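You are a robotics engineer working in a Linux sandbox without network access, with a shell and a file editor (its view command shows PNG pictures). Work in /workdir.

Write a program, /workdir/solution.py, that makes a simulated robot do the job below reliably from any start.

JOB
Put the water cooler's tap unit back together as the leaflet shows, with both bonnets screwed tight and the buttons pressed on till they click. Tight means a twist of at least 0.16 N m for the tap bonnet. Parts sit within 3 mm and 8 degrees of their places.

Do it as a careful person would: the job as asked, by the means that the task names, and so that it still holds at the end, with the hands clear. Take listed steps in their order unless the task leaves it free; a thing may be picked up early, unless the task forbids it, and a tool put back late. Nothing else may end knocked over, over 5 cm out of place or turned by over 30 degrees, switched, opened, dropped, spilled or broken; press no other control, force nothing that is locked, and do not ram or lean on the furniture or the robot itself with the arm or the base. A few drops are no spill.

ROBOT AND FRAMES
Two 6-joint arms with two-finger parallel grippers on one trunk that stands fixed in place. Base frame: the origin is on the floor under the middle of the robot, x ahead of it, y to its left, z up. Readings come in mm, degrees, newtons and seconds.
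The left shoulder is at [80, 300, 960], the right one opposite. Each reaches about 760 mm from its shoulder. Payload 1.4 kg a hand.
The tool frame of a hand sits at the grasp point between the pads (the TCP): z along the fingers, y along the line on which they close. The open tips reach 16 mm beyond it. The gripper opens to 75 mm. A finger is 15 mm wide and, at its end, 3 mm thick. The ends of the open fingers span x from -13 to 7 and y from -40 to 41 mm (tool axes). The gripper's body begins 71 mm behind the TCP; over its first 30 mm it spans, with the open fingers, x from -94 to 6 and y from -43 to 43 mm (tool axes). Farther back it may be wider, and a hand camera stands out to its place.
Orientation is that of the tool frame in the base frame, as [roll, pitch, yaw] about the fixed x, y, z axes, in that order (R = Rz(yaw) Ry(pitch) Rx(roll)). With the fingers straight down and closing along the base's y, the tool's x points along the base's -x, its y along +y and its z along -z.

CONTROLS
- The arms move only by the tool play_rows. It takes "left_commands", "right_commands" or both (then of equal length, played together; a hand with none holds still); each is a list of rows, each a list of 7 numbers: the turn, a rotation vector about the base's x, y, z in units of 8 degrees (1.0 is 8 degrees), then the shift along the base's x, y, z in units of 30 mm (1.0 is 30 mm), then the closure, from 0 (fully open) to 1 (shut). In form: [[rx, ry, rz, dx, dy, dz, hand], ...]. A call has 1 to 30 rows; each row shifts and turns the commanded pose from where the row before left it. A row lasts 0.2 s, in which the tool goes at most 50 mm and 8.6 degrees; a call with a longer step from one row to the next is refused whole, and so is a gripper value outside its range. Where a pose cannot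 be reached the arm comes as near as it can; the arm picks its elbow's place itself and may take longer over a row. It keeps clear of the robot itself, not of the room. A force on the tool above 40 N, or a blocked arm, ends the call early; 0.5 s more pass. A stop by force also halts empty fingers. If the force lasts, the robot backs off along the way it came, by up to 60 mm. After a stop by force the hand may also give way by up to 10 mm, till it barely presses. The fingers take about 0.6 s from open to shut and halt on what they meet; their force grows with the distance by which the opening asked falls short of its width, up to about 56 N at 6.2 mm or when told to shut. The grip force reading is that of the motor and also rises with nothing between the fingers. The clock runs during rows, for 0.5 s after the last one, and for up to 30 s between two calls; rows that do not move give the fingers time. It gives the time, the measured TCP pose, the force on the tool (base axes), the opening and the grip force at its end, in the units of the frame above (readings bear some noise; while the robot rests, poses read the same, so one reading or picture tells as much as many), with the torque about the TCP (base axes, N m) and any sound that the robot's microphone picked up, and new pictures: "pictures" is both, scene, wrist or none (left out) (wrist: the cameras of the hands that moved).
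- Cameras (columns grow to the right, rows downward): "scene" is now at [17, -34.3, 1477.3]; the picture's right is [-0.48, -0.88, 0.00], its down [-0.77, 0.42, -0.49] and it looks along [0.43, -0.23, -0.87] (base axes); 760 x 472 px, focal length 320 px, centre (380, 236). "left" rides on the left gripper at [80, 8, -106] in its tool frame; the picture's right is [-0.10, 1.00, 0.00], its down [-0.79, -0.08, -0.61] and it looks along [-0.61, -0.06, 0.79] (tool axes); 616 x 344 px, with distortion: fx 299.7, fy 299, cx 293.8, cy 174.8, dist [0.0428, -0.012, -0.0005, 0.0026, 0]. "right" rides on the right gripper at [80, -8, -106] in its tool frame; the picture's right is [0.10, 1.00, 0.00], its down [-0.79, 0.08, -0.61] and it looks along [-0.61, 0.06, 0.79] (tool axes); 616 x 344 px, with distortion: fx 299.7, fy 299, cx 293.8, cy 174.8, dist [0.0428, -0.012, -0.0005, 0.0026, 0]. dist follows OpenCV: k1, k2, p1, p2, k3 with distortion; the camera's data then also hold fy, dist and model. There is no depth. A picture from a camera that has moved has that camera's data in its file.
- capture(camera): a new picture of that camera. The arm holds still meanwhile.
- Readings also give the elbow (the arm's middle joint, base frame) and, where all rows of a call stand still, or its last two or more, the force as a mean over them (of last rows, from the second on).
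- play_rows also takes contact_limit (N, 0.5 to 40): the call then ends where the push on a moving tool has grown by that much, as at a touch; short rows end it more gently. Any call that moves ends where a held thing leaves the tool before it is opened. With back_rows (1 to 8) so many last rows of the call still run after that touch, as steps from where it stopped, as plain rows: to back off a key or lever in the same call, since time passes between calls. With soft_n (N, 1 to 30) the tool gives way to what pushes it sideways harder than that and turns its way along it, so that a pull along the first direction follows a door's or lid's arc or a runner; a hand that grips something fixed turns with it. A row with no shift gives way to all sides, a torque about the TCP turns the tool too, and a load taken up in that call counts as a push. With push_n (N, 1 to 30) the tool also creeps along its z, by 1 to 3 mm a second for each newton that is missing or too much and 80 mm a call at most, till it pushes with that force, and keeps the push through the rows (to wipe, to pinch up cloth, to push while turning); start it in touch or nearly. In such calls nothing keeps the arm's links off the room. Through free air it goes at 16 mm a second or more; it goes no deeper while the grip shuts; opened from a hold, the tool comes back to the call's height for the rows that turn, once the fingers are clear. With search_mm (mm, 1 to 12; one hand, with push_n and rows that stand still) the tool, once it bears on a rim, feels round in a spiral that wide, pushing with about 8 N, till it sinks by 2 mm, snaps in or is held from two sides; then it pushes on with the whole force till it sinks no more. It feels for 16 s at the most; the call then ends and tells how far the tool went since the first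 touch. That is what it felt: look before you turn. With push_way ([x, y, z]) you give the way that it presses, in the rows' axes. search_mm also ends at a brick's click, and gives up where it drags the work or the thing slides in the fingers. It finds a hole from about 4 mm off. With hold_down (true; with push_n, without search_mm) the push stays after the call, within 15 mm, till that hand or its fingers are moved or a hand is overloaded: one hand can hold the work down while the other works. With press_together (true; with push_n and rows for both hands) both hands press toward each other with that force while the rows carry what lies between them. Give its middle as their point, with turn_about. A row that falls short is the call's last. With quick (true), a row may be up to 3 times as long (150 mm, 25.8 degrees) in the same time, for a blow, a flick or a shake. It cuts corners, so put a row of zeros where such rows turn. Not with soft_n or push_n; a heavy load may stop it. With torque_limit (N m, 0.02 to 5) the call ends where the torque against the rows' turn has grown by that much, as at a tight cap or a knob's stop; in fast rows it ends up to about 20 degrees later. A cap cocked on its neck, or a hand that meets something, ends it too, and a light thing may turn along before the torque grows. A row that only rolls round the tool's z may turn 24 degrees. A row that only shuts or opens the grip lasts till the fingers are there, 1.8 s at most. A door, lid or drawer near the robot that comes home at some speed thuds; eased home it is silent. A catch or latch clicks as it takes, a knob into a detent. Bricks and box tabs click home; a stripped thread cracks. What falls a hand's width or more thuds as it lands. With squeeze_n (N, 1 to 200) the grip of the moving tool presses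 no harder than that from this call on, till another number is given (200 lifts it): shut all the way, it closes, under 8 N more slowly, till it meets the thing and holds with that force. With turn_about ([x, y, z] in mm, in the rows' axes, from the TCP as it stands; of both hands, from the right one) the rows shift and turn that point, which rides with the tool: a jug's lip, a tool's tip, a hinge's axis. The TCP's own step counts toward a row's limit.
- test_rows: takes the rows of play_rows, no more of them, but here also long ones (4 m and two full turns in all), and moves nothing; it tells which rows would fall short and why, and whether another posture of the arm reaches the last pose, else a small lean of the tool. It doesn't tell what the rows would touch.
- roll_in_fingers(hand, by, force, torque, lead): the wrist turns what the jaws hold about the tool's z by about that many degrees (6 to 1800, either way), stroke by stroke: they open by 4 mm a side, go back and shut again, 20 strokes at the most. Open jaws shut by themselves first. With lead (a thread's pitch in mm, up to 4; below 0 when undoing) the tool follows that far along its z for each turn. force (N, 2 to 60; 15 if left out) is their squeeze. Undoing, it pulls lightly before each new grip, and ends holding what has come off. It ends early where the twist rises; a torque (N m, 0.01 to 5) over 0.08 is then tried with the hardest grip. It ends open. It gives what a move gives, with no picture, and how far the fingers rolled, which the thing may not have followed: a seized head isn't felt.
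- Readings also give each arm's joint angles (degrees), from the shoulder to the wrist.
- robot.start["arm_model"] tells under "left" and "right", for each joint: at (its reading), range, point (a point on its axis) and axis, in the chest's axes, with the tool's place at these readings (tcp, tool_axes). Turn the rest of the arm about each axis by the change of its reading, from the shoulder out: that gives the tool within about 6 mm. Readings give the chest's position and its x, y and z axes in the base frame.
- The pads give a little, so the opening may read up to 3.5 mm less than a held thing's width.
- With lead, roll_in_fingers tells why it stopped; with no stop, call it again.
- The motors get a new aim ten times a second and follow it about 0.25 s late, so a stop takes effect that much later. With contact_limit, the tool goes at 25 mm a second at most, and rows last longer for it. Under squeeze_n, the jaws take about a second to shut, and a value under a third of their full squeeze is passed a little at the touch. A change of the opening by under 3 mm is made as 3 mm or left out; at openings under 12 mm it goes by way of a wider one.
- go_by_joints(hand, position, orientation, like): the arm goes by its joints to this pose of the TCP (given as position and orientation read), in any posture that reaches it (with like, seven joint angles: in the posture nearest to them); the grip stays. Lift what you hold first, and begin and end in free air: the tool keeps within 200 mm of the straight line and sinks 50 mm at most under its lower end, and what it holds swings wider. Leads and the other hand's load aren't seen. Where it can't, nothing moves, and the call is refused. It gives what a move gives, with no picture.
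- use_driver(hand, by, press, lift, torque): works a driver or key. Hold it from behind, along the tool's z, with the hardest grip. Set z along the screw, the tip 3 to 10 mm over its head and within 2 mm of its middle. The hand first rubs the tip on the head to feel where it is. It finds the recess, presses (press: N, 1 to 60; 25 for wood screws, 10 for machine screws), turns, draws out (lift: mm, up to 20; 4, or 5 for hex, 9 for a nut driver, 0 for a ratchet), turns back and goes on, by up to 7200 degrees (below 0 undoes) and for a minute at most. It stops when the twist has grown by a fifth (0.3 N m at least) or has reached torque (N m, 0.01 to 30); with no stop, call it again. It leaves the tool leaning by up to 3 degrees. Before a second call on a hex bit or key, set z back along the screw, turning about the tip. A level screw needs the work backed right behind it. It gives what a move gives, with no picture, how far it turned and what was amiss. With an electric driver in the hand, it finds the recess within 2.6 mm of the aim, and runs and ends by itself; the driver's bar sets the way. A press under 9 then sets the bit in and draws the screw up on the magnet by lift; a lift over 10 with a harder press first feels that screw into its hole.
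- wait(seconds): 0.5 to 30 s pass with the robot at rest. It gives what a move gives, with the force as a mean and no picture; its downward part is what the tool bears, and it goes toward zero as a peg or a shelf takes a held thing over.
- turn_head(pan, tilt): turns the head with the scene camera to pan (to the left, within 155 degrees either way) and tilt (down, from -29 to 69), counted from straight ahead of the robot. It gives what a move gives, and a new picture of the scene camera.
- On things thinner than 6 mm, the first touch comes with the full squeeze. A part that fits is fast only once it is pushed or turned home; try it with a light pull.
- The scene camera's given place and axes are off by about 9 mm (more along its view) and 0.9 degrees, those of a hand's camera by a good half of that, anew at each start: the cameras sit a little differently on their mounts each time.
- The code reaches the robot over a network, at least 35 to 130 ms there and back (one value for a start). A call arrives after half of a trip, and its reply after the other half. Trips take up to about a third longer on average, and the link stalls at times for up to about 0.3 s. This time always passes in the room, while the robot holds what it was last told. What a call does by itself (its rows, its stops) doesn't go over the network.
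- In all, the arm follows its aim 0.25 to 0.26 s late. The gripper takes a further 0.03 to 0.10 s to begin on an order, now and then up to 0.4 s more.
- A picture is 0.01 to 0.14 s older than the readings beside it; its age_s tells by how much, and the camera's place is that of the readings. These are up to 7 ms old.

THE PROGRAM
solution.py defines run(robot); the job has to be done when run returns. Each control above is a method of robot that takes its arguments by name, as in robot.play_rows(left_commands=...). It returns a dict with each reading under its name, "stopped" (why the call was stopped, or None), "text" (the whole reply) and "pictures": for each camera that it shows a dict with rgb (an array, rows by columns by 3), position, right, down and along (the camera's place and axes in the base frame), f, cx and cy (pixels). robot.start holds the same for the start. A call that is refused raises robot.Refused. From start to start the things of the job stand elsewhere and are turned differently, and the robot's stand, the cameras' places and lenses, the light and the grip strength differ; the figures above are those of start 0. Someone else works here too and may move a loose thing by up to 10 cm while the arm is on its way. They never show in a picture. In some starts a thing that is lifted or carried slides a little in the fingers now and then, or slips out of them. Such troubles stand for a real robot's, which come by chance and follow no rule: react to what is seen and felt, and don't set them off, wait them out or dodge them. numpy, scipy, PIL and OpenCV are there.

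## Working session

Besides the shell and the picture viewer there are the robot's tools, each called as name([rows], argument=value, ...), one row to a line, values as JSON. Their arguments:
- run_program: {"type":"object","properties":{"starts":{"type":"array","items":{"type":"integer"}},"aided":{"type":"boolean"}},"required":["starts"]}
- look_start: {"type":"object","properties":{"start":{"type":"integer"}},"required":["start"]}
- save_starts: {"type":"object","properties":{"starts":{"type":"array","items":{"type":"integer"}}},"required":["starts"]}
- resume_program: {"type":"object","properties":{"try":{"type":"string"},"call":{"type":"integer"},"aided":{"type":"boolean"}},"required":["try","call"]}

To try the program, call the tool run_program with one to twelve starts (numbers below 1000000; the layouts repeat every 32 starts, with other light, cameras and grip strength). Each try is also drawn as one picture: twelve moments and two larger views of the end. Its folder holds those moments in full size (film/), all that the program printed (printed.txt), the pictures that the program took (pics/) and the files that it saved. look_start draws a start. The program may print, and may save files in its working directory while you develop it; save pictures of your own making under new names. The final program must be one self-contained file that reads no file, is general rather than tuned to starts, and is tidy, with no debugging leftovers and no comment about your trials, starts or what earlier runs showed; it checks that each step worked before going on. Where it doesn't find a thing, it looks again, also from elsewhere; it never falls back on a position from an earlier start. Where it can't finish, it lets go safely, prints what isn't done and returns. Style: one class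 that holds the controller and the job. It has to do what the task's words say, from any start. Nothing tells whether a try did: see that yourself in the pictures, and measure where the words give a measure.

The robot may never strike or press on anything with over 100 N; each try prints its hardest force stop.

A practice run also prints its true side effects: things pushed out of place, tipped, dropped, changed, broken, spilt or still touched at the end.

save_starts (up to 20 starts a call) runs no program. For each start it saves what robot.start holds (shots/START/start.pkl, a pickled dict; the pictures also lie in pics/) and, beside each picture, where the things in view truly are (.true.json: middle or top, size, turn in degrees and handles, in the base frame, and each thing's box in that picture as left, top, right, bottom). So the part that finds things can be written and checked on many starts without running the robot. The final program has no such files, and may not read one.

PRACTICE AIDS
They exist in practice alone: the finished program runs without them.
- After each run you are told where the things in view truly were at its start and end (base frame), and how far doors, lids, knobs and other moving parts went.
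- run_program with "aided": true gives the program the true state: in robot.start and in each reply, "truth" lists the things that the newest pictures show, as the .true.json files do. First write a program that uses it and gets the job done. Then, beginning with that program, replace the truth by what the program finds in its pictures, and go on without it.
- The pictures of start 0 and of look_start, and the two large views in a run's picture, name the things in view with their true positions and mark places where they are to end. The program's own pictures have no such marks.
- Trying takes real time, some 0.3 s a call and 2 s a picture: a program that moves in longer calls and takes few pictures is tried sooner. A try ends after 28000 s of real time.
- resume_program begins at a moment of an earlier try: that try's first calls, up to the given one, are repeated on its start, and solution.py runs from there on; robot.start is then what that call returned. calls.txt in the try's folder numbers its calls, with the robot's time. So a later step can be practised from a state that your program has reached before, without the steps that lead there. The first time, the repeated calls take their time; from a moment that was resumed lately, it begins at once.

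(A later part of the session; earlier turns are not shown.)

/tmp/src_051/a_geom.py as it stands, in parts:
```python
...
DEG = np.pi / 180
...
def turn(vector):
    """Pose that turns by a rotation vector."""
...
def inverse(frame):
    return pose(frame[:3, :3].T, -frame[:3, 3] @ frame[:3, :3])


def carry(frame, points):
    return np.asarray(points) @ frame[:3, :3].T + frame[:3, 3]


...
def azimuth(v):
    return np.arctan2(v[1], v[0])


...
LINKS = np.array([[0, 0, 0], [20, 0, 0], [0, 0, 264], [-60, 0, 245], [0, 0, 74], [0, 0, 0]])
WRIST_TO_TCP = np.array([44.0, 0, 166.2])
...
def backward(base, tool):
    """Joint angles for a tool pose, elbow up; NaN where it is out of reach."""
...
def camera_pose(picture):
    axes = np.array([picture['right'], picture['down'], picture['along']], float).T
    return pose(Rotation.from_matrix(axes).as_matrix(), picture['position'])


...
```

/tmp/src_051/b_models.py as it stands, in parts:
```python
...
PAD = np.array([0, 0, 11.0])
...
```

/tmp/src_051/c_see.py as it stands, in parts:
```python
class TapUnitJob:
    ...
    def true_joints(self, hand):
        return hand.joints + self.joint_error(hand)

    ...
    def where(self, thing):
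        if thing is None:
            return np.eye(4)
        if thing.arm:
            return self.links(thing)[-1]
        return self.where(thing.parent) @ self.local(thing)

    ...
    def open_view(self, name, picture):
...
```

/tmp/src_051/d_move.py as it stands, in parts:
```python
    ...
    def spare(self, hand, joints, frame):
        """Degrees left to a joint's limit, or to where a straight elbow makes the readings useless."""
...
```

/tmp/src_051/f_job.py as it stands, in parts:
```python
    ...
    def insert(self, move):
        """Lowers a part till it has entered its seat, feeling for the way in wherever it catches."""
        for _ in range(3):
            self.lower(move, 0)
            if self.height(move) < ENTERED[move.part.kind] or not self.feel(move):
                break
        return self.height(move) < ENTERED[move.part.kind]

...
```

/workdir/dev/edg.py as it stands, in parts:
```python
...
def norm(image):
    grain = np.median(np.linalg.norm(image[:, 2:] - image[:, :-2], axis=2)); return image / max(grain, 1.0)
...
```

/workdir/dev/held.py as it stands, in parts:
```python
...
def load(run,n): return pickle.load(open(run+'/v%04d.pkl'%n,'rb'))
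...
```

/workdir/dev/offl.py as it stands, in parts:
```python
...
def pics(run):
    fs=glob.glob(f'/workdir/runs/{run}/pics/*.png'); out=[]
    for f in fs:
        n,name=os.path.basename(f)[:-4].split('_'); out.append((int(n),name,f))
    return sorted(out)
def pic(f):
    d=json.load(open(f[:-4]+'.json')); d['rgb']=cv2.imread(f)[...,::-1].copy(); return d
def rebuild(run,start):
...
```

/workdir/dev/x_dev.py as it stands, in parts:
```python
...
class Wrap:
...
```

```bash
cd /workdir; cat src/d_move.py
```

```text
    # ------------------------------------------------------------ room to move

    def obstacles(self, hand, without=()):
        """All that this hand's arm must not touch. A loose plunger tips easily and gets more room."""
        boxes = [bounds(self.where(self.mat), TABLE_TOP), bounds(np.eye(4), HEAD_POST), PLATE_ROOM]
        for thing in self.things:
            if thing.known and thing.parent is not hand and not any(thing is other for other in without):
                frame, margin = self.where(thing), 4 * (thing.name == 'plunger' and thing.parent is self.mat)
                boxes += [bounds(frame, piece.corners, margin) for piece in thing.model.walls]
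        other = self.other(hand)
        for centre, radius in zip(arm_balls(self.links(other)), ARM_BALLS[:, 4]):
            boxes.append(bounds(shift(*centre), lathe((radius, -radius), (radius, radius), sides=4)))
        return np.array(boxes)

    def other(self, hand):
        return self.hands[hand is self.hands[0]]

    def hand_points(self, opening, load=None, grasp=None):
        """Surface of the hand and its load in the tool's frame, each point with the room it needs."""
        tip, rest, palm = self.skins['hand']
        finger = np.vstack([tip, rest]) + [0, opening / 2, 0, 0]
        points = [finger, finger * [1, -1, 1, 1], palm]
        if load is not None:
            surface = carry(self.local(load) if grasp is None else grasp, self.skins[load.kind])
            points.append(np.pad(surface, ((0, 0), (0, 1))))
        return np.vstack(points)

    def clearance(self, hand, joints, points, obstacles, enough=40.0):
        """Least room round the arm and the hand's points.

        The wrist must also stay ahead of the shoulder, a load over the table, and the hand off the robot's
        plate by the readings too, since the robot goes by those.
        """
        frames = self.links(hand, joints)
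        ahead = (frames[4] - frames[0])[:3, 3] @ frames[0, :3, 0]
        arm = min((distances(obstacles, arm_balls(frames)[3:]) - ARM_BALLS[3:, 4]).min(), ahead - 50)
        if hand.held:
            arm = min(arm, max(frames[-1, 0, 3] - self.local(self.mat)[0, 3] - TABLE_EDGE - 18, 8))
        if frames[-1, 0, 3] < 330:
            read = forward(hand.shoulder, joints - self.joint_error(hand))[-1]
            arm = min(arm, distances(PLATE_ROOM[None], carry(read, points[:, :3])).min() + 2)
        middle = (points[:, :3].min(0) + points[:, :3].max(0)) / 2
        size = np.linalg.norm(points[:, :3] - middle, axis=1).max()
        near = distances(obstacles, carry(frames[-1], [middle]))[:, 0] < size + enough
        if arm < 0 or not near.any():
            return min(arm, enough)
        return min(arm, enough, (distances(obstacles[near], carry(frames[-1], points[:, :3])) - points[:, 3]).min())

    def reach(self, hand, frame):
        """True joint angles for a tool pose, or None."""
        joints = backward(self.base(hand), frame)
        return joints if self.spare(hand, joints, frame) > 0 else None

    def spare(self, hand, joints, frame):
        """Degrees left to a joint's limit, or to where a straight elbow makes the readings useless."""
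        left = slack(joints - self.joint_error(hand))
        if left > 0:
            unshifted = backward(hand.shoulder, frame)
            straighter, other = sorted((unshifted[2], joints[2]))
            left = min(left, slack(unshifted) + 2 * DEG, 15 * DEG + 1.3 * straighter - other)
        return left / DEG

    def way_is_free(self, hand, start, goal, points, obstacles, margins, wanted):
        """Walks a straight line of joint angles in strides that the clearance allows.

        The room needed grows from the margins at the two ends to what is wanted.
        """
        sweep = max(np.abs(goal - start) @ [750, 750, 500, 320, 250, 130], 1)
        share = 0
        while share < 1:
            need = min(min(margins + 0.004 * wanted * sweep * np.array([share, 1 - share])), wanted)
            room = self.clearance(hand, start + share * (goal - start), points, obstacles, 70)
            if room < need:
                return False
            share += max(1.5 * (room - need), 12) / sweep
        return True

    def find_way(self, hand, goal, wanted):
        """Corners of a way from the present joint angles to the goal that leaves the room wanted, or None."""
        start, obstacles = self.true_joints(hand), self.obstacles(hand)
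        points, random = self.hand_points(hand.opening, hand.held), self.random
        ends = [self.clearance(hand, joints, points, obstacles) - 3 for joints in (start, goal)]
        if self.way_is_free(hand, start, goal, points, obstacles, ends, wanted):
            return [goal]
        trees = [[([start], ends[0])], [([goal], ends[1])]]
        for attempt in range(900):
            mine, theirs = trees[attempt % 2], trees[1 - attempt % 2]
            path, margin = mine[random.integers(len(mine)) if attempt > 24 else 0]
            if attempt % 6 > 3:
                via = path[-1] + random.uniform(0, 0.7) * (theirs[0][0][0] - path[-1])
                via += random.normal([0, -14, -8, 0, 0, 0], [12, 14, 14, 20, 12, 15]) * DEG * random.uniform(0.3, 1.6)
            else:
                mean, spread = ([-50, 0, 55], [45, 35, 55]) if attempt % 6 < 2 else ([-10, 0, 15], [20, 70, 25])
                step = random.normal(mean, spread) * random.uniform(0.5, 1.6)
                via = backward(self.base(hand), shift(*step) @ self.links(hand, path[-1])[-1])
            if (slack(via - self.joint_error(hand)) < DEG or self.clearance(hand, via, points, obstacles) < wanted + 3
                    or not self.way_is_free(hand, path[-1], via, points, obstacles, (margin, wanted), wanted)):
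                continue
            mine.append((path + [via], wanted))
            for rest, last in sorted(theirs, key=lambda node: len(node[0]) + np.linalg.norm(node[0][-1] - via))[:4]:
                if self.way_is_free(hand, via, rest[-1], points, obstacles, (wanted, last), wanted):
                    way = path + [via] + rest[::-1]
                    return (way[::-1] if attempt % 2 else way)[1:]
        return None

    # ------------------------------------------------------------ moving

    def set_up_motion(self, start):
        def padded(points, room):
            return np.pad(points, ((0, 0), (0, 1)), constant_values=room)

        tip, *rest = FINGERS[0].pieces
        self.skins = {kind: skin(model.walls, 10 if model.radius > 50 else 6) for kind, model in SHAPES.items()}
        self.skins['hand'] = (padded(skin([tip], 4), 0), padded(skin(rest, 10), 1),
                              padded(skin(PALM.pieces + STALK.pieces, 12), 2))
        for hand in self.hands:
            hand.command, hand.closure = self.tool_reading(hand, start), 0.0
            hand.sag, hand.friction = np.zeros(6), FRICTION.copy()
        self.reply, self.sounds, self.random = start, '', np.random.default_rng(1)

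    def take_reply(self, reply):
        self.reply = reply
        self.sounds += str(reply.get('heard', ''))
        for hand in self.hands:
            self.note_posture(hand, self.tool_reading(hand, reply), reply[hand.name + '_opening'])
        return reply

    def play(self, hand, aims, **options):
        """Sends joint aims as rows, in the hundredths of a degree and tenths of a mm that the robot counts.

        Returns whether all of them ran, and raises where a held part is lost on the way.
        """
        steps, last = [], backward(hand.shoulder, hand.command)
        for aim in aims:
            count = int(np.nan_to_num(np.abs(aim - last) @ ARM_SWEEP) / 100) + 1
            steps += list(np.linspace(np.where(np.isnan(last), aim, last), aim, count + 1)[1:])
            last = aim
        rows = []
        for aim in steps:
            frame = forward(hand.shoulder, aim)[-1]
            spin, step = rotation_vector(frame @ inverse(hand.command)) / DEG, (frame - hand.command)[:3, 3]
            count = int(max(np.linalg.norm(spin) / 8, np.linalg.norm(step) / 45)) + 1
            spin, step = (spin / count).round(2), (step / count).round(1)
            rows += [[*map(float, spin / 8), *map(float, step / 30), hand.closure]] * count
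            hand.command = pose(turn(count * spin * DEG) @ hand.command, hand.command[:3, 3] + count * step)
        done = True
        while rows and done:
            reply = self.take_reply(self.robot.play_rows(**{hand.name + '_commands': rows[:30]}, **options))
            done = not (reply['stopped'] or 'commanded pose is now' in reply['text'] or 'out of reach' in reply['text'])
            rows, hand.command = rows[30:], hand.command if done else self.tool_reading(hand, reply)
        if hand.held and not self.grips(hand, hand.move.grasp.width):
            self.take_reply(self.robot.wait(seconds=1))
            self.insist(self.grips(hand, hand.move.grasp.width), f'the {hand.held.name} slipped out')
        return done

    def pinches(self, hand):
        return hand.opening > 1 and self.reply[hand.name + '_finger_force'] > 3

    def grips(self, hand, width):
        return self.pinches(hand) and width - 4.5 < hand.opening < width + 2

    def follow(self, hand, path, learn=True, lead=0, **options):
        """Runs along true joint angles, leading each joint by its friction, its play and the force wanted.

        What a joint then lags tells of its sag after a long move, and after a short one of its friction too.
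        """
        path = np.array([self.true_joints(hand), *path])
        steps = np.diff(path, axis=0)
        way = np.tanh(steps / (0.03 * DEG)) * (np.ptp(path, axis=0) > 0.1 * DEG)
        aims = path[1:] - self.joint_error(hand) + hand.sag + way * hand.friction + lead
        aims = (aims + way * BACKLASH + np.abs(way) * hand.lash).clip(JOINT_LOW - 2 * DEG, JOINT_HIGH + 2 * DEG)
        done, last = self.play(hand, aims, **options), steps[-3:].sum(0)
        if done:
            hand.lash = np.where(np.abs(last) > 0.8 * DEG, -np.sign(last) * BACKLASH, hand.lash)
        if done and learn:
            lag = aims[-1] - hand.joints - hand.sag - way[-1] * hand.friction
            far = min(np.ptp(path, axis=0).max() / (25 * DEG), 1)
            lag = lag.clip(-(0.5 + far) * DEG, (0.5 + far) * DEG) * (np.abs(way[-1]) > 0.9)
            hand.sag += (0.3 + 0.4 * far) * lag
            hand.friction = (hand.friction + 0.17 * (1 - far) * lag * way[-1]).clip(0.4 * FRICTION, 1.7 * FRICTION)
        return done

    def travel(self, hand, frame, rooms=ROOMS):
        """Goes to a tool pose by a free way. Returns whether it got there."""
        goal = self.reach(hand, frame)
        return goal is not None and self.go(hand, goal, rooms)

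    def go(self, hand, joints, rooms=ROOMS):
        """Takes the widest way that it finds, and a narrow one more slowly."""
        for room in rooms:
            way = self.find_way(hand, joints, room)
            if way:
                break
        else:
            return False
        path, last = [], self.true_joints(hand)
        for corner in way:
            count = int(np.abs(corner - last) @ ARM_SWEEP / (room * (2 if hand.held else 3.2))) + 2
            shares = np.linspace(0, 1, count + 1)[1:, None]
            path += list(last + (0.3 * (1 - np.cos(np.pi * shares)) + 0.4 * shares) * (corner - last))
            last = corner
        return self.follow(hand, path)

    def line(self, hand, goal, start=None, about=(0, 0, 0), stride=6.0):
        """Joint angles along a straight line of a point on the tool."""
        start = self.where(hand) if start is None else start
        first, last = carry(start, about), carry(goal, about)
        spin = rotation_vector(goal @ inverse(start))
        count = int(max(np.linalg.norm(last - first), 90 * np.linalg.norm(spin)) / stride) + 1
        return [backward(self.base(hand), pose(turn(share * spin) @ start, first + share * (last - first))
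                         @ shift(*-np.array(about))) for share in np.linspace(0, 1, count + 1)[1:]]

    def glide(self, hand, goal, about=(0, 0, 0), stride=6.0, **options):
        path = self.line(hand, goal, about=about, stride=stride)
        return not np.isnan(path).any() and self.follow(hand, path, **options)

    def miss(self, hand, goal, about):
        here = self.where(hand)
        return np.r_[rotation_vector(goal @ inverse(here)), carry(goal, about) - carry(here, about)]

    def nudge(self, hand, goal, about, allowed, **options):
        """Small move with as few joints as will do, since each joint that slips adds its own error."""
        joints, scale = self.true_joints(hand), np.array(allowed) * [DEG, DEG, DEG, 1, 1, 1]
        frames = self.links(hand, joints)
        rates = joint_twists(frames, carry(frames[-1], about)) / scale[:, None]
        wanted, options_by_cost = self.miss(hand, goal, about) / scale, []
        for pattern in range(1, 64):
            used = pattern >> np.arange(6) & 1 > 0
            step = np.zeros(6)
            step[used] = np.linalg.lstsq(rates[:, used], wanted, rcond=1e-4)[0]
            scatter = used * np.where(np.abs(step) < 0.25 * DEG, 0.17, 0.12) * DEG
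            cost = sum((term ** 2).sum() for term in (rates @ step - wanted, rates * scatter, step / (4 * DEG)))
            options_by_cost.append((slack(hand.joints + step) < min(slack(hand.joints), -DEG), cost, pattern, step))
        step = min(options_by_cost)[-1]
        count = int(np.linalg.norm(wanted[3:] * scale[3:]) / 5) + 1
        return self.follow(hand, joints + np.linspace(0, 1, count + 1)[1:, None] * step, **options)

    def settle(self, hand, goal, about=(0, 0, 0), allowed=(1, 1, 1.5, 0.7, 0.7, 1), tries=8, **options):
        """Nudges till the tool's turn (degrees) and a point's place miss by no more than allowed.

        Gives up where something holds the hand back.
        """
        scale, gaps = np.array(allowed) * [DEG, DEG, DEG, 1, 1, 1], []
        for attempt in range(tries + 1):
            miss = self.miss(hand, goal, about)
            if np.abs(miss / scale).max() < 1 + 0.06 * attempt:
                return True
            gaps.append(miss[3:])
            held_back = attempt > 1 and np.dot(gaps[-3:], unit(gaps[-3])).min() > max(4, 0.6 * np.linalg.norm(gaps[-3]))
            if attempt == tries or held_back or not self.nudge(hand, goal, about, allowed, **options):
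                return False

    def set_opening(self, hand, opening, **options):
        hand.closure = float(np.clip(1 - opening / 75, 0, 1))
        rows = [[0.0] * 6 + [hand.closure]] * 2
        return self.take_reply(self.robot.play_rows(**{hand.name + '_commands': rows}, **options))

    def look(self, camera):
        return self.open_view(camera.name, self.robot.capture(camera=camera.name)['pictures'][camera.name])

    def press(self, hand, force, point, **options):
        """Pushes down at a point of the tool by bending the soft joints."""
        joints = self.true_joints(hand)
        ramp = np.linspace(0.2, 1, 6)[:, None] * self.bend(hand, joints, force, point)
        return self.follow(hand, [joints] * len(ramp), learn=False, lead=ramp, **options)

    def bend(self, hand, joints, force, point):
        frames = self.links(hand, joints)
        return -force * joint_twists(frames, carry(frames[-1], point))[5] / STIFFNESS

    def let_up(self, hand):
        self.follow(hand, [self.true_joints(hand)] * 2, learn=False)

    @staticmethod
    def insist(condition, trouble):
        if not condition:
            raise RuntimeError(trouble)

    def park(self, hand):
        joints = np.array([40 * hand.side, 3, 88, 72, 0, 0]) * DEG
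        if np.abs(hand.joints - joints).max() > 5 * DEG:
            arrived = self.go(hand, joints + self.joint_error(hand))
            self.insist(arrived, f'the {hand.name} hand did not get out of the way')

    def park_both(self):
        for hand in self.hands:
            self.park(hand)
```

```bash
cd /workdir; cat dev/offl.py; cat runs/051_start514/pics/570_left.json; echo; grep -n "def backward" -A42 src/a_geom.py; grep -n "LIMITS\|RANGE" src/a_geom.py
```

```text
import sys,re,json; sys.path.insert(0,'/workdir/dev')
from lib import *
exec(job_source())
def log(*a): print(*a)
def pics(run):
    fs=glob.glob(f'/workdir/runs/{run}/pics/*.png'); out=[]
    for f in fs:
        n,name=os.path.basename(f)[:-4].split('_'); out.append((int(n),name,f))
    return sorted(out)
def pic(f):
    d=json.load(open(f[:-4]+'.json')); d['rgb']=cv2.imread(f)[...,::-1].copy(); return d
def rebuild(run,start):
    st=pickle.load(open('/workdir/shots/%d/start.pkl'%(start%32),'rb')); P=pics(run)
    st['pictures']={name:pic(f) for n,name,f in P if n==0}
    class R: start=st; Refused=Exception
    j=Dev(Wrap(R)); j.flush=lambda *a:0; j.shots=[]
    for h in j.hands: j.note_posture(h,forward(h.shoulder,np.array([40*h.side,3,88,72,0,0])*DEG)[-1],75)
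    j.find_mat(j.open_view('scene',pic([f for n,name,f in P if name=='scene'][1]))); j.loosen(j.mat,0,(6,6,0))
    for n,name,f in P:
        if 4<n<40 and name!='scene':
            v=j.open_view(name,pic(f)); h=v.camera.parent; j.fit([v],h.fingers); s=j.fit([v],[j.unit,j.mat],.76,12); j.chart(v)
            j.note_posture(h,forward(h.shoulder,np.array([40*h.side,3,88,72,0,0])*DEG)[-1],75)
    return j,P
def see(j,P,n):
    _,name,f=[p for p in P if p[0]==n][0]
    for h in j.hands: j.note_posture(h,forward(h.shoulder,np.array([40*h.side,3,88,72,0,0])*DEG)[-1],75)
    v=j.open_view(name,pic(f)); j.recheck([v],j.unit,[j.mat]); return j.chart(v)
if __name__=='__main__':
    j,P=rebuild('046_start329',329); print(j.where(j.mat)[:3,3]); p=[p for p in j.parts if p.kind=='bonnet'][0]
    V=[see(j,P,n) for n in (588,591,593,595)]; F=j.locate(V,p,RESTS['bonnet'])
    for n in (595,604,591):
        v=see(j,P,n); j.confirm(v,p,F[1][1],RESTS['bonnet']); print(j.middle(p),j.where(p)[:3,2]); p.known=False
{"position": [473.8, 99.3, 1022.5], "right": [0.5133, 0.8573, 0.0416], "down": [0.1934, -0.1629, 0.9675], "along": [0.8362, -0.4885, -0.2495], "f": 299.7, "cx": 293.8, "cy": 174.8, "fy": 299.0, "dist": [0.0428, -0.012, -0.0005, 0.0026, 0], "model": "radial", "age_s": 0.022}
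97:def backward(base, tool):
98-    """Joint angles for a tool pose, elbow up; NaN where it is out of reach."""
99-    wrist = carry(tool, -WRIST_TO_TCP) - base
100-    heading = azimuth(wrist)
101-    axes = turn(-Z * heading) @ tool
102-    pitch = np.arctan2(axes[0, 2], axes[2, 2]) % (2 * np.pi)
103-    out = np.hypot(*wrist[:2]) - LINKS[1, 0] - LINKS[4, 2] * np.sin(pitch)
104-    up = wrist[2] - LINKS[4, 2] * np.cos(pitch)
105-    upper, fore = np.linalg.norm(LINKS[2:4], axis=1)
106-    cosine = (out ** 2 + up ** 2 - upper ** 2 - fore ** 2) / (2 * upper * fore)
107-    if abs(cosine) > 1:
108-        return np.full(6, np.nan)
109-    bend = np.arccos(cosine)
110-    shoulder = np.arctan2(out, up) - np.arctan2(fore * np.sin(bend), upper + fore * cosine)
111-    elbow = bend - np.arctan2(LINKS[3, 0], LINKS[3, 2])
112-    return np.array([heading, shoulder, elbow, pitch - shoulder - elbow,
113-                     -np.arcsin(np.clip(axes[1, 2], -1, 1)), np.arctan2(axes[1, 0], axes[1, 1])])
114-
115-
116-def slack(joints):
117-    """Angle left to the nearest joint limit; below zero for an impossible posture."""
118-    return np.nan_to_num(np.minimum(joints - JOINT_LOW, JOINT_HIGH - joints), nan=-1).min()
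119-
120-
121-# ---------------------------------------------------------------- shapes
122-
123-def ring(radius, z, sides=24):
124-    angle = np.arange(sides) * 2 * np.pi / sides
125-    return np.column_stack([np.cos(angle) * radius * 1.005, np.sin(angle) * radius * 1.005,
126-                            np.full(sides, z)])
127-
128-
129-def lathe(*profile, sides=24):
130-    """Corners of a round piece given as (radius, height) pairs."""
131-    return np.vstack([ring(radius, z, sides) for radius, z in profile])
132-
133-
134-def oblong(x, y, z, corner=0.0):
135-    """Outline of a level rectangle over the ranges x and y, with round corners."""
136-    points = []
137-    for quarter, (i, j) in enumerate(((1, 1), (0, 1), (0, 0), (1, 0))):
138-        for angle in (quarter + np.linspace(0, 1, 4 if corner else 1)) * np.pi / 2:
139-            points.append([x[i] + corner * (np.cos(angle) + 1 - 2 * i),
```

```bash
cd /workdir; export OMP_NUM_THREADS=1 OPENBLAS_NUM_THREADS=1; grep -n "JOINT_LOW\|JOINT_HIGH" src/a_geom.py | head -3; grep -n "def open_view" -A24 src/c_see.py; cat > /tmp/t1.py <<'E'
import sys; sys.path.insert(0,'/workdir/dev')
from offl import *
j,P=rebuild('051_start514',514)
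print('unit',j.where(j.unit)[:3,3].round(1))
for n in (497,509,513,537,541,546,570,576,609,612,618,628,637,647,681,684,732):
    try: _,name,f=[p for p in P if p[0]==n][0]
    except: continue
    v=j.open_view(name,pic(f)); h=v.camera.parent
    fr=j.where(h)
    print(n,name,(h.joints/DEG).round(1),'true',(j.true_joints(h)/DEG).round(1),'pad',carry(fr,PAD).round(1),'spare',round(j.spare(h,j.true_joints(h),fr),1))
E
python3 /tmp/t1.py
```

```text
79:JOINT_LOW = np.array([-140, -85, 22, -86, -84, -115]) * DEG
80:JOINT_HIGH = np.array([140, 115, 170, 86, 84, 115]) * DEG
118:    return np.nan_to_num(np.minimum(joints - JOINT_LOW, JOINT_HIGH - joints), nan=-1).min()
142:    def open_view(self, name, picture):
143-        if name == 'scene':
144-            camera, self.head.frame = self.eye, camera_pose(picture)
145-        else:
146-            hand = self.hands[HANDS.index(name)]
147-            camera = hand.camera
148-            self.note_posture(hand, camera_pose(picture) @ inverse(hand.mount), hand.opening)
149-        return SimpleNamespace(camera=camera, rgb=picture['rgb'], given=lens_of(picture),
150-                               image=edge_image(picture['rgb']), maps={})
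151-
152-    def lens(self, view):
153-        zoom = 1 + self.state[view.camera.states[6]]
154-        return SimpleNamespace(**{**vars(view.given), 'focal': view.given.focal * zoom})
155-
156-    def pixels(self, view, points):
157-        local = carry(inverse(self.where(view.camera)), np.reshape(points, (-1, 3)))
158-        return np.where(local[:, 2:] > 15, project(self.lens(view), local), -100)
159-
160-    def covered(self, view, points, owner=None):
161-        """Which world points lie behind a known thing or an arm."""
162-        eye, out = self.where(view.camera)[:3, 3], np.zeros(len(points), bool)
163-        for thing in self.things:
164-            if thing.known and not (thing.model is STALK and thing.parent is view.camera.parent):
165-                back = inverse(self.where(thing))
166-                margin = -0.25 if thing is owner else 0.8
unit [594.1 -20.3 740. ]
497 left [-16.6  25.1  94.5  10.3  39.7  30.2] true [-16.4  24.7  94.8  12.   39.8  29.7] pad [533.4  63.  952.5] spare 41.6
509 left [-16.6  25.1  94.5  10.3  39.7  30.1] true [-16.5  24.7  94.9  12.   39.8  29.7] pad [532.9  62.4 952. ] spare 41.6
513 left [-16.6  25.1  94.5  10.3  39.7  30.1] true [-16.5  24.7  94.9  12.   39.8  29.7] pad [532.8  62.4 951.7] spare 41.6
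537 left [-26.7  54.3  26.   57.2   2.1   3.2] true [-26.5  53.9  26.4  58.8   2.2   2.8] pad [597.1  31.  995.7] spare -55.3
541 left [-26.7  54.6  24.   57.6   2.3   3. ] true [-26.5  54.2  24.3  59.3   2.5   2.6] pad [ 598.8   29.  1004.2] spare -55.3
546 left [-26.7  54.6  24.   57.6   2.3   3. ] true [-26.5  54.2  24.3  59.3   2.5   2.6] pad [ 598.8   29.  1004.2] spare -55.3
570 left [-26.7  54.6  24.   57.6   2.3   3. ] true [-26.5  54.2  24.3  59.3   2.5   2.6] pad [ 598.8   29.  1004.2] spare -55.3
576 left [ -5.9  32.1 111.5  -5.6  -4.7  -5.1] true [ -6.   31.7 111.9  -4.   -4.5  -5.5] pad [546.2 260.6 801.4] spare 46.5
609 left [-30.7  37.7  58.7  32.7 -16.3 -13. ] true [-30.6  37.2  59.1  34.4 -16.  -13.4] pad [ 593.2   35.3 1007.1] spare 30.7
612 left [-31.1  37.3  64.2  26.7 -16.6 -12.5] true [-30.9  37.   64.6  28.4 -16.3 -12.9] pad [594.9  31.5 987. ] spare 32.4
618 left [-31.   37.6  63.   27.9 -16.7 -12.8] true [-30.9  37.2  63.3  29.6 -16.4 -13.2] pad [595.   31.5 990.9] spare 32.0
628 left [-31.   37.5  63.7  27.3 -16.9 -14. ] true [-30.9  37.2  64.   29.  -16.6 -14.4] pad [595.   31.2 987.8] spare 32.2
637 left [-31.1  37.8  62.5  28.4 -16.8 -12.8] true [-30.9  37.3  62.9  30.1 -16.5 -13.2] pad [595.   31.8 991.1] spare 31.9
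647 left [-31.2  37.7  63.2  27.7 -17.5 -14.8] true [-31.1  37.3  63.6  29.4 -17.2 -15.2] pad [595.1  31.1 988.6] spare 32.1
681 left [-31.9  37.5  70.7  19.9 -18.9 -12. ] true [-31.7  37.1  71.   21.6 -18.6 -12.4] pad [594.4  30.7 959.6] spare 34.5
684 left [-31.8  37.6  62.9  27.4 -18.9 -12. ] true [-31.7  37.2  63.3  29.1 -18.6 -12.4] pad [595.5  30.  993.5] spare 32.1
732 left [-32.1  39.7  68.6  21.1 -21.3 -16.2] true [-32.   39.3  69.   22.8 -21.  -16.6] pad [597.9  29.9 950.4] spare 33.8
```

```bash
cd /workdir; sed -n 1,141p src/c_see.py
```

```text
class TapUnitJob:
    """Controller and job. One Kalman filter holds the arms' errors and every thing's pose."""

    def __init__(self, robot):
        self.robot, self.placed, self.surveyed, self.leeway, self.setbacks = robot, {}, False, 0, []
        self.set_up_beliefs(robot.start)
        self.set_up_motion(robot.start)

    # ------------------------------------------------------------ what is known

    def set_up_beliefs(self, start):
        self.state, self.doubt, self.things = np.zeros(0), np.zeros((0, 0)), []
        self.head = self.add_thing('head', None, None, np.eye(4), [0] * 7)
        self.eye = self.add_thing('scene', None, self.head, np.eye(4), [0.8 * DEG] * 3 + [7, 7, 10, 0.006])
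        self.add_thing('plate', MOUNT_PLATE, None, np.eye(4), [0] * 7)
        self.mat = self.add_thing('mat', MAT, None, shift(390, 0, TABLE), [0] * 7)
        self.unit = self.add_thing('unit', UNIT, self.mat, np.eye(4), [0] * 7)
        for frame, corners in SURROUNDINGS:
            self.things.append(SimpleNamespace(name='room', model=shape([corners]), parent=self.mat, frame=frame,
                                               known=True, states=self.head.states, arm=False))
        self.parts = [self.add_thing(name, SHAPES[name.split()[-1]], self.mat, np.eye(4), [0] * 7) for name in PARTS]
        for part in self.parts:
            part.kind, part.known, part.doubted = part.name.split()[-1], False, False
            part.home, part.drags, part.failures, part.misses, part.lead = None, 0, 0, [], 0
        self.hands = [self.add_hand(name, side, start) for name, side in zip(HANDS, (1, -1))]

    def add_states(self, spreads):
        first, count = len(self.state), len(spreads)
        self.state = np.r_[self.state, np.zeros(count)]
        self.doubt = np.pad(self.doubt, (0, count))
        self.doubt[first:, first:] = np.diag(np.square(spreads))
        return np.arange(first, first + count)

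    def add_thing(self, name, model, parent, frame, spreads):
        """Its states: turn and shift in the parent's axes, and the error of its size or lens."""
        thing = SimpleNamespace(name=name, model=model, parent=parent, frame=frame, known=model is not None,
                                states=self.add_states(spreads), arm=False)
        self.things.append(thing)
        return thing

    def add_hand(self, name, side, start):
        """Its states: each joint's fixed error, its drift with the posture, and the shoulder's shift."""
        hand = SimpleNamespace(name=name, side=side, shoulder=np.array([60, 300 * side, 960.0]), arm=True, held=None,
                               states=self.add_states([*JOINT_ERROR, *DRIFT, 2, 2, 2]))
        frames, link = forward(hand.shoulder, TRUED_POSTURE), np.eye(15)
        link[12:, :6] = -joint_twists(frames, frames[-1, :3, 3])[3:]
        own = np.ix_(hand.states, hand.states)
        self.doubt[own] = link @ self.doubt[own] @ link.T
        reading = self.tool_reading(hand, start)
        hand.joints, hand.opening, hand.lash = backward(hand.shoulder, reading), start[name + '_opening'], 0
        mount = inverse(reading) @ camera_pose(start['pictures'][name])
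        hand.mount = mount
        hand.camera = self.add_thing(name, None, hand, mount, [0.5 * DEG] * 3 + [4, 4, 5.5, 0.004])
        hand.fingers = [self.add_thing('finger', model, hand, np.eye(4), [0, 0, 0, 0, 0.15, 0, 0])
                        for model in FINGERS]
        for model in (PALM, STALK):
            self.add_thing('body', model, hand, np.eye(4), [0] * 7)
        self.note_posture(hand, reading, hand.opening)
        return hand

    @staticmethod
    def tool_reading(hand, reply):
        axes = Rotation.from_euler('xyz', reply[hand.name + '_orientation'], degrees=True).as_matrix()
        return pose(axes, reply[hand.name + '_position'])

    def note_posture(self, hand, reading, opening):
        joints = backward(hand.shoulder, reading)
        if np.isnan(joints).any():
            joints = hand.joints
        moved = np.abs(joints - hand.joints)
        keep = np.exp(-np.linalg.norm(moved) / (60 * DEG) - 0.04 * np.minimum(moved / (0.3 * DEG), 1))
        drift = hand.states[6:12]
        self.state[drift] *= keep
        self.doubt[drift] *= keep[:, None]
        self.doubt[:, drift] *= keep
        self.doubt[drift, drift] += (1 - keep ** 2) * DRIFT ** 2
        frames = forward(hand.shoulder, joints)
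        hand.lash = (hand.lash + hand.joints - joints).clip(-BACKLASH, BACKLASH)
        hand.joints, hand.opening = joints, opening
        hand.flex = -FLEX * joint_twists(frames, carry(frames[-1], HAND_MASS_CENTRE))[5]
        for finger, side in zip(hand.fingers, (1, -1)):
            finger.frame = shift(y=side * opening / 2)

    def joint_error(self, hand):
        return self.state[hand.states[:6]] + self.state[hand.states[6:12]] + hand.flex + hand.lash

    def true_joints(self, hand):
        return hand.joints + self.joint_error(hand)

    def base(self, hand):
        return hand.shoulder + self.state[hand.states[12:]]

    def links(self, hand, joints=None):
        return forward(self.base(hand), self.true_joints(hand) if joints is None else joints)

    def where(self, thing):
        if thing is None:
            return np.eye(4)
        if thing.arm:
            return self.links(thing)[-1]
        return self.where(thing.parent) @ self.local(thing)

    def local(self, thing):
        change = self.state[thing.states]
        return pose(turn(change[:3]) @ thing.frame, thing.frame[:3, 3] + change[3:6])

    def twists(self, thing):
        """How a thing's true pose changes with the states."""
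        if thing is None:
            return np.zeros((6, len(self.state)))
        if thing.arm:
            out = self.twists(None)
            out[:, thing.states[:12]] = np.tile(joint_twists(self.links(thing), 0), 2)
            out[3:, thing.states[12:]] = np.eye(3)
            return out
        out, axes = self.twists(thing.parent), self.where(thing.parent)[:3, :3]
        out[:3, thing.states[:3]] = out[3:, thing.states[3:6]] = axes
        out[3:, thing.states[:3]] = skew(self.where(thing)[:3, 3]) @ axes
        return out

    def put(self, thing, parent, frame, turns, shifts, about=None):
        """Believe afresh that a thing is at this world pose and rides with this parent."""
        thing.parent, thing.frame, thing.known = parent, inverse(self.where(parent)) @ frame, True
        self.state[thing.states] = self.doubt[thing.states] = self.doubt[:, thing.states] = 0
        self.loosen(thing, turns, shifts, about)

    def loosen(self, thing, turns, shifts, about=None):
        """Adds doubt in the parent's frame: turns in degrees about a point, and shifts. A round part has no spin."""
        spread = np.eye(6)
        if about is not None:
            spread[3:, :3] = skew(about - self.local(thing)[:3, 3])
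        spread = spread * np.r_[np.ones(3) * turns * DEG, np.ones(3) * shifts]
        if thing.model.radius < 50:
            axis = self.local(thing)[:3, 2]
            spread[:3] -= np.outer(axis, axis @ spread[:3])
        self.doubt[np.ix_(thing.states[:6], thing.states[:6])] += spread @ spread.T

    # ------------------------------------------------------------ fitting models to pictures
```

```bash
cd /workdir; sed -n 160,289p src/c_see.py; sed -n 70,97p src/a_geom.py; ls NOTES* notes* 2>/dev/null
```

```text
    def covered(self, view, points, owner=None):
        """Which world points lie behind a known thing or an arm."""
        eye, out = self.where(view.camera)[:3, 3], np.zeros(len(points), bool)
        for thing in self.things:
            if thing.known and not (thing.model is STALK and thing.parent is view.camera.parent):
                back = inverse(self.where(thing))
                margin = -0.25 if thing is owner else 0.8
                out[~out] = hidden(thing.model.walls, carry(back, eye), carry(back, points[~out]), margin)
        for hand in self.hands:
            if view.camera is not hand.camera:
                rays, centres = (eye - points)[:, None], arm_balls(self.links(hand))
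                along = (((centres - points[:, None]) * rays).sum(2) / (rays ** 2).sum(2)).clip(0, 1)
                miss = np.linalg.norm(points[:, None] + along[..., None] * rays - centres, axis=2)
                out |= (miss < ARM_BALLS[:, 4]).any(1)
        return out

    def trace(self, view, thing):
        """Edge points of a thing that the picture should show."""
        frame, lens = self.where(thing), self.lens(view)
        placed = inverse(self.where(view.camera)) @ frame
        marks = outline(thing.model, lens, placed, 2.5 if thing.model.radius < 80 else 4.0)
        points = carry(frame, marks.points)
        marks = subset(marks, in_picture(lens, self.pixels(view, points), 4) & (points[:, 2] > TABLE - 3))
        return subset(marks, ~self.covered(view, carry(frame, marks.points), thing))

    def linearise(self, traces):
        """Pixels and normals of traced edges, and how they move: pixels = rates @ gains @ states."""
        pixels, normals, rates, gains = [], [], [], []
        for number, (view, thing, marks) in enumerate(traces):
            frame, lens = self.where(thing), self.lens(view)
            swell = (marks.points - thing.model.middle) @ frame[:3, :3].T / thing.model.radius
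            points = carry(frame, marks.points) + swell * self.state[thing.states[6]]
            here, moves = self.pixels(view, points), pixel_rates(lens, self.where(view.camera), points)
            normal = unit(self.pixels(view, points + 0.1 * marks.way @ frame[:3, :3].T) - here)[:, ::-1] * [1, -1]
            rate = np.zeros((len(points), 2, 8 * len(traces)))
            own = [moves, moves[..., 3:] @ swell[..., None], here - lens.centre]
            rate[:, :, 8 * number:8 * number + 8] = np.dstack(own)
            gain = np.vstack([self.twists(thing) - self.twists(view.camera), np.zeros((2, len(self.state)))])
            gain[6, thing.states[6]] = gain[7, view.camera.states[6]] = 1
            for pile, item in zip((pixels, normals, rates, gains), (here, normal, rate, gain)):
                pile.append(item)
        return [np.concatenate(pile) for pile in (pixels, normals, rates, gains)]

    def trace_all(self, views, group):
        """The traces of all things in all pictures, and for each point the number of its trace."""
        traces = [(view, thing, self.trace(view, thing)) for view, thing in product(views, group)]
        traces = [trace for trace in traces if len(trace[2].points)]
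        return traces, np.repeat(np.arange(len(traces)), [len(marks.points) for _, _, marks in traces])

    @staticmethod
    def blurred_maps(view, blur):
        if not view.maps:
            view.maps[0] = np.array(edge_maps(view.image), np.float16)
        if blur not in view.maps:
            view.maps[blur] = np.array([(cv2.GaussianBlur(m, (0, 0), blur) - cv2.blur(m, (8 * blur + 1,) * 2))
                                        * np.sqrt(blur) for m in view.maps[0].astype(np.float32)], np.float16)
        return view.maps[blur]

    def search(self, views, group, random):
        """Anneal random guesses over all that the doubt allows; gives the best change of state."""
        traces, owners = self.trace_all(views, group)
        if len(owners) < 12:
            return 0
        pixels, normals, rates, gains = self.linearise(traces)
        some = np.linspace(0, len(pixels) - 1, min(len(pixels), 220)).astype(int)
        pixels, rates, owners = pixels[some], rates[some], owners[some]
        bins = np.round(np.arctan2(normals[some, 1], normals[some, 0]) * 8 / np.pi).astype(int) % 8
        values, vectors = np.linalg.eigh(self.doubt)
        root = vectors * np.sqrt(values.clip(0))
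        moves, sizes, ways = np.linalg.svd(rates.reshape(2 * len(pixels), -1) @ gains @ root, full_matrices=False)
        count = min(int((sizes > 0.8 * np.sqrt(len(pixels))).sum()), 8)
        if not count:
            return 0
        moves, spread = (moves * sizes)[:, :count].T.astype(np.float32), sizes[:count] / np.sqrt(len(pixels))
        guesses = 1.2 * random.standard_normal((int(np.clip(60 * np.prod(spread.clip(1.5) / 1.5), 400, 8000)), count))
        for blur in (4, 4, 4, 2, 2, 2, 1, 1, 1)[0 if spread[0] > 6 else 4:]:
            spots = (pixels + 0.5 + (guesses @ moves).reshape(len(guesses), -1, 2)).astype(int)
            merit = 0
            for number, (view, _, _) in enumerate(traces):
                column, row = spots[:, owners == number].clip(0, view.given.size - 1).T
                edges = self.blurred_maps(view, blur)[bins[owners == number, None], row, column]
                merit += edges.sum(0, float) / len(pixels)
            best = guesses[np.argsort(0.002 * (guesses ** 2).sum(1) - merit)[:15 * blur]]
            step = np.minimum(0.6 * blur / spread, 0.6)
            guesses = np.vstack([best, np.repeat(best, 20, 0) + step * random.standard_normal((20 * len(best), count))])
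        return root @ ways[:count].T @ best[0]

    def refine(self, views, group, prior, reaches):
        """Pulls the state onto the nearest edges. Gives the share of them found and the doubt removed."""
        traces, owners = self.trace_all(views, group)
        if len(owners) < 12:
            return SimpleNamespace(support=-1, state=prior)
        for reach in reaches:
            pixels, normals, rates, gains = self.linearise(traces)
            offsets, strength = np.hstack([
                find_edges(view.image, pixels[owners == number], normals[owners == number], reach)
                for number, (view, _, _) in enumerate(traces)])
            rates, spread = np.einsum('na,nak->nk', normals, rates), self.doubt @ gains.T
            wanted, left = offsets + rates @ gains @ (self.state - prior), offsets
            trust = strength ** 4 / (strength ** 4 + 2.5 ** 4) / 0.5 ** 2 / (1 + np.bincount(owners) / 30)[owners]
            for scale in (reach / 2, reach / 3, reach / 3):
                weighted = rates.T * trust / (1 + (left / scale) ** 2) ** 2
                gain = spread @ np.linalg.inv(np.eye(len(gains)) + weighted @ rates @ gains @ spread)
                self.state = prior + gain @ weighted @ wanted
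                left = wanted - rates @ gains @ (self.state - prior)
        return SimpleNamespace(support=np.mean((np.abs(left) < 0.8) & (strength > 1.6)), state=self.state,
                               learnt=gain @ weighted @ rates @ spread.T)

    def fit(self, views, group, need=0.55, tries=1):
        """Matches things to pictures and learns from them if the share of edges found reaches need.

        Returns that share, or -1 where the pictures can't show them.
        """
        sizes = [thing.states[6] for thing in group]
        self.state[sizes] = self.doubt[sizes] = self.doubt[:, sizes] = 0
        self.doubt[sizes, sizes] = 0.25 ** 2
        prior, matches = self.state, []
        for attempt in range(tries):
            start = best.state if attempt % 3 else prior
            self.state = start
            self.state = start + self.search(views, group, np.random.default_rng(attempt))
            matches.append(self.refine(views, group, prior, (6, 5, 4, 3, 3, 2, 1.6)[0 if attempt % 2 else 4:]))
            best = max(matches, key=lambda match: match.support)
            if best.support > 0.82:
                break
        self.state = prior
        if best.support >= need:
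            self.state = best.state
            self.doubt -= (best.learnt + best.learnt.T) / 2
        return best.support
    """Tool that points down, leant forward by lean along heading, then rolled about itself."""
    return turn(Z * heading) @ turn(Y * (np.pi - lean)) @ turn(Z * roll)


# ---------------------------------------------------------------- the arm

JOINT_AXES = np.array([Z, Y, Y, Y, X, Z])
LINKS = np.array([[0, 0, 0], [20, 0, 0], [0, 0, 264], [-60, 0, 245], [0, 0, 74], [0, 0, 0]])
WRIST_TO_TCP = np.array([44.0, 0, 166.2])
JOINT_LOW = np.array([-140, -85, 22, -86, -84, -115]) * DEG
JOINT_HIGH = np.array([140, 115, 170, 86, 84, 115]) * DEG


def forward(base, joints):
    """Frames of the six joints, then that of the tool."""
    frames = [shift(*base)]
    for link, axis, angle in zip(LINKS, JOINT_AXES, joints):
        frames.append(frames[-1] @ pose(turn(axis * angle), link))
    return np.array(frames[1:] + [frames[-1] @ shift(*WRIST_TO_TCP)])


def joint_twists(frames, about):
    """Turn and shift of a point on the tool per radian of each joint, as columns."""
    axes = np.einsum('jab,jb->ja', frames[:6, :3, :3], JOINT_AXES)
    return np.vstack([axes.T, np.cross(axes, about - frames[:6, :3, 3]).T])


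def backward(base, tool):
```

```bash
cd /workdir; export OMP_NUM_THREADS=1 OPENBLAS_NUM_THREADS=1; cat > /tmp/t1.py <<'E'
import sys; sys.path.insert(0,'/workdir/dev')
from offl import *
st=pickle.load(open('/workdir/shots/2/start.pkl','rb'))
class R: start=st; Refused=Exception
j=Dev(Wrap(R)); h=j.hands[0]
P=pics('051_start514')
for n in (0,534,537,541,546,570,576,609,612,618,681,732):
    _,name,f=[p for p in P if p[0]==n and p[1]=='left'][0]
    d=json.load(open(f[:-4]+'.json')); d['rgb']=np.zeros((344,616,3),np.uint8)
    t=camera_pose(d)@inverse(h.mount)
    wrist=carry(t,-WRIST_TO_TCP)-h.shoulder
    axes = turn(-Z * azimuth(wrist)) @ t
    pitch = np.arctan2(axes[0, 2], axes[2, 2]) % (2 * np.pi)
    out = np.hypot(*wrist[:2]) - LINKS[1, 0] - LINKS[4, 2] * np.sin(pitch)
    up = wrist[2] - LINKS[4, 2] * np.cos(pitch)
    print(n,carry(t,PAD).round(1),(backward(h.shoulder,t)/DEG).round(1),'pitch',round(pitch/DEG,1),'dist',round(np.hypot(out,up),1),'max',np.linalg.norm(LINKS[2:4],axis=1).sum().round(1))
E
python3 /tmp/t1.py; grep -n "" runs/051_start514/calls.txt | sed -n 488,502p | tr '\n' ';'
```

```text
0 [ 269.6  450.3 1013. ] [30.3  5.2 89.1 85.3 -0.6 30.1] pitch 179.6 dist 408.8 max 516.2
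534 [540.1 259.5 803.5] [ -6.2  30.8 115.7 -10.1  -4.9  -4.6] pitch 136.4 dist 325.3 max 516.2
537 [596.2  26.3 999.1] [-26.8  53.3  28.   56.2   1.8   3. ] pitch 137.5 dist 512.3 max 516.2
541 [ 597.9   24.3 1007.8] [-26.8  53.5  26.3  56.5   2.    2.8] pitch 136.3 dist 513.2 max 516.2
546 [595.2  27.3 995. ] [-26.7  58.   19.   62.    1.8   2.4] pitch 139.0 dist 515.7 max 516.2
570 [590.8  31.5 977.9] [-26.5  59.9  17.8  64.4   0.8  -0.8] pitch 142.1 dist 515.9 max 516.2
576 [546.7 260.3 805.9] [ -6.   32.  111.8  -5.7  -5.1  -5.3] pitch 138.1 dist 338.8 max 516.2
609 [ 592.    30.1 1011.9] [-30.8  37.5  59.1  32.6 -16.6 -13.3] pitch 129.2 dist 476.4 max 516.2
612 [593.5  26.3 992.4] [-31.2  37.2  64.5  26.7 -16.9 -12.7] pitch 128.4 dist 466.5 max 516.2
618 [594.2  27.2 995.7] [-31.1  37.5  63.3  27.8 -17.  -13. ] pitch 128.6 dist 468.8 max 516.2
681 [592.9  25.5 965. ] [-32.   37.4  70.9  19.8 -19.2 -12.2] pitch 128.1 dist 453.4 max 516.2
732 [596.4  24.7 955. ] [-32.3  39.6  68.8  21.1 -21.6 -16.5] pitch 129.6 dist 457.8 max 516.2
488:488 781.5 s capture;489:489 788.5 s play_rows;490:490 791.8 s play_rows;491:491 791.9 s capture;492:492 792.8 s play_rows;493:493 794.6 s play_rows;494:494 799.8 s play_rows;495:495 799.9 s capture;496:496 800.0 s capture;497:497 802.9 s play_rows;498:498 803.9 s play_rows;499:499 804.7 s play_rows;500:500 804.7 s capture;501:501 804.9 s capture;502:502 807.6 s play_rows;
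```

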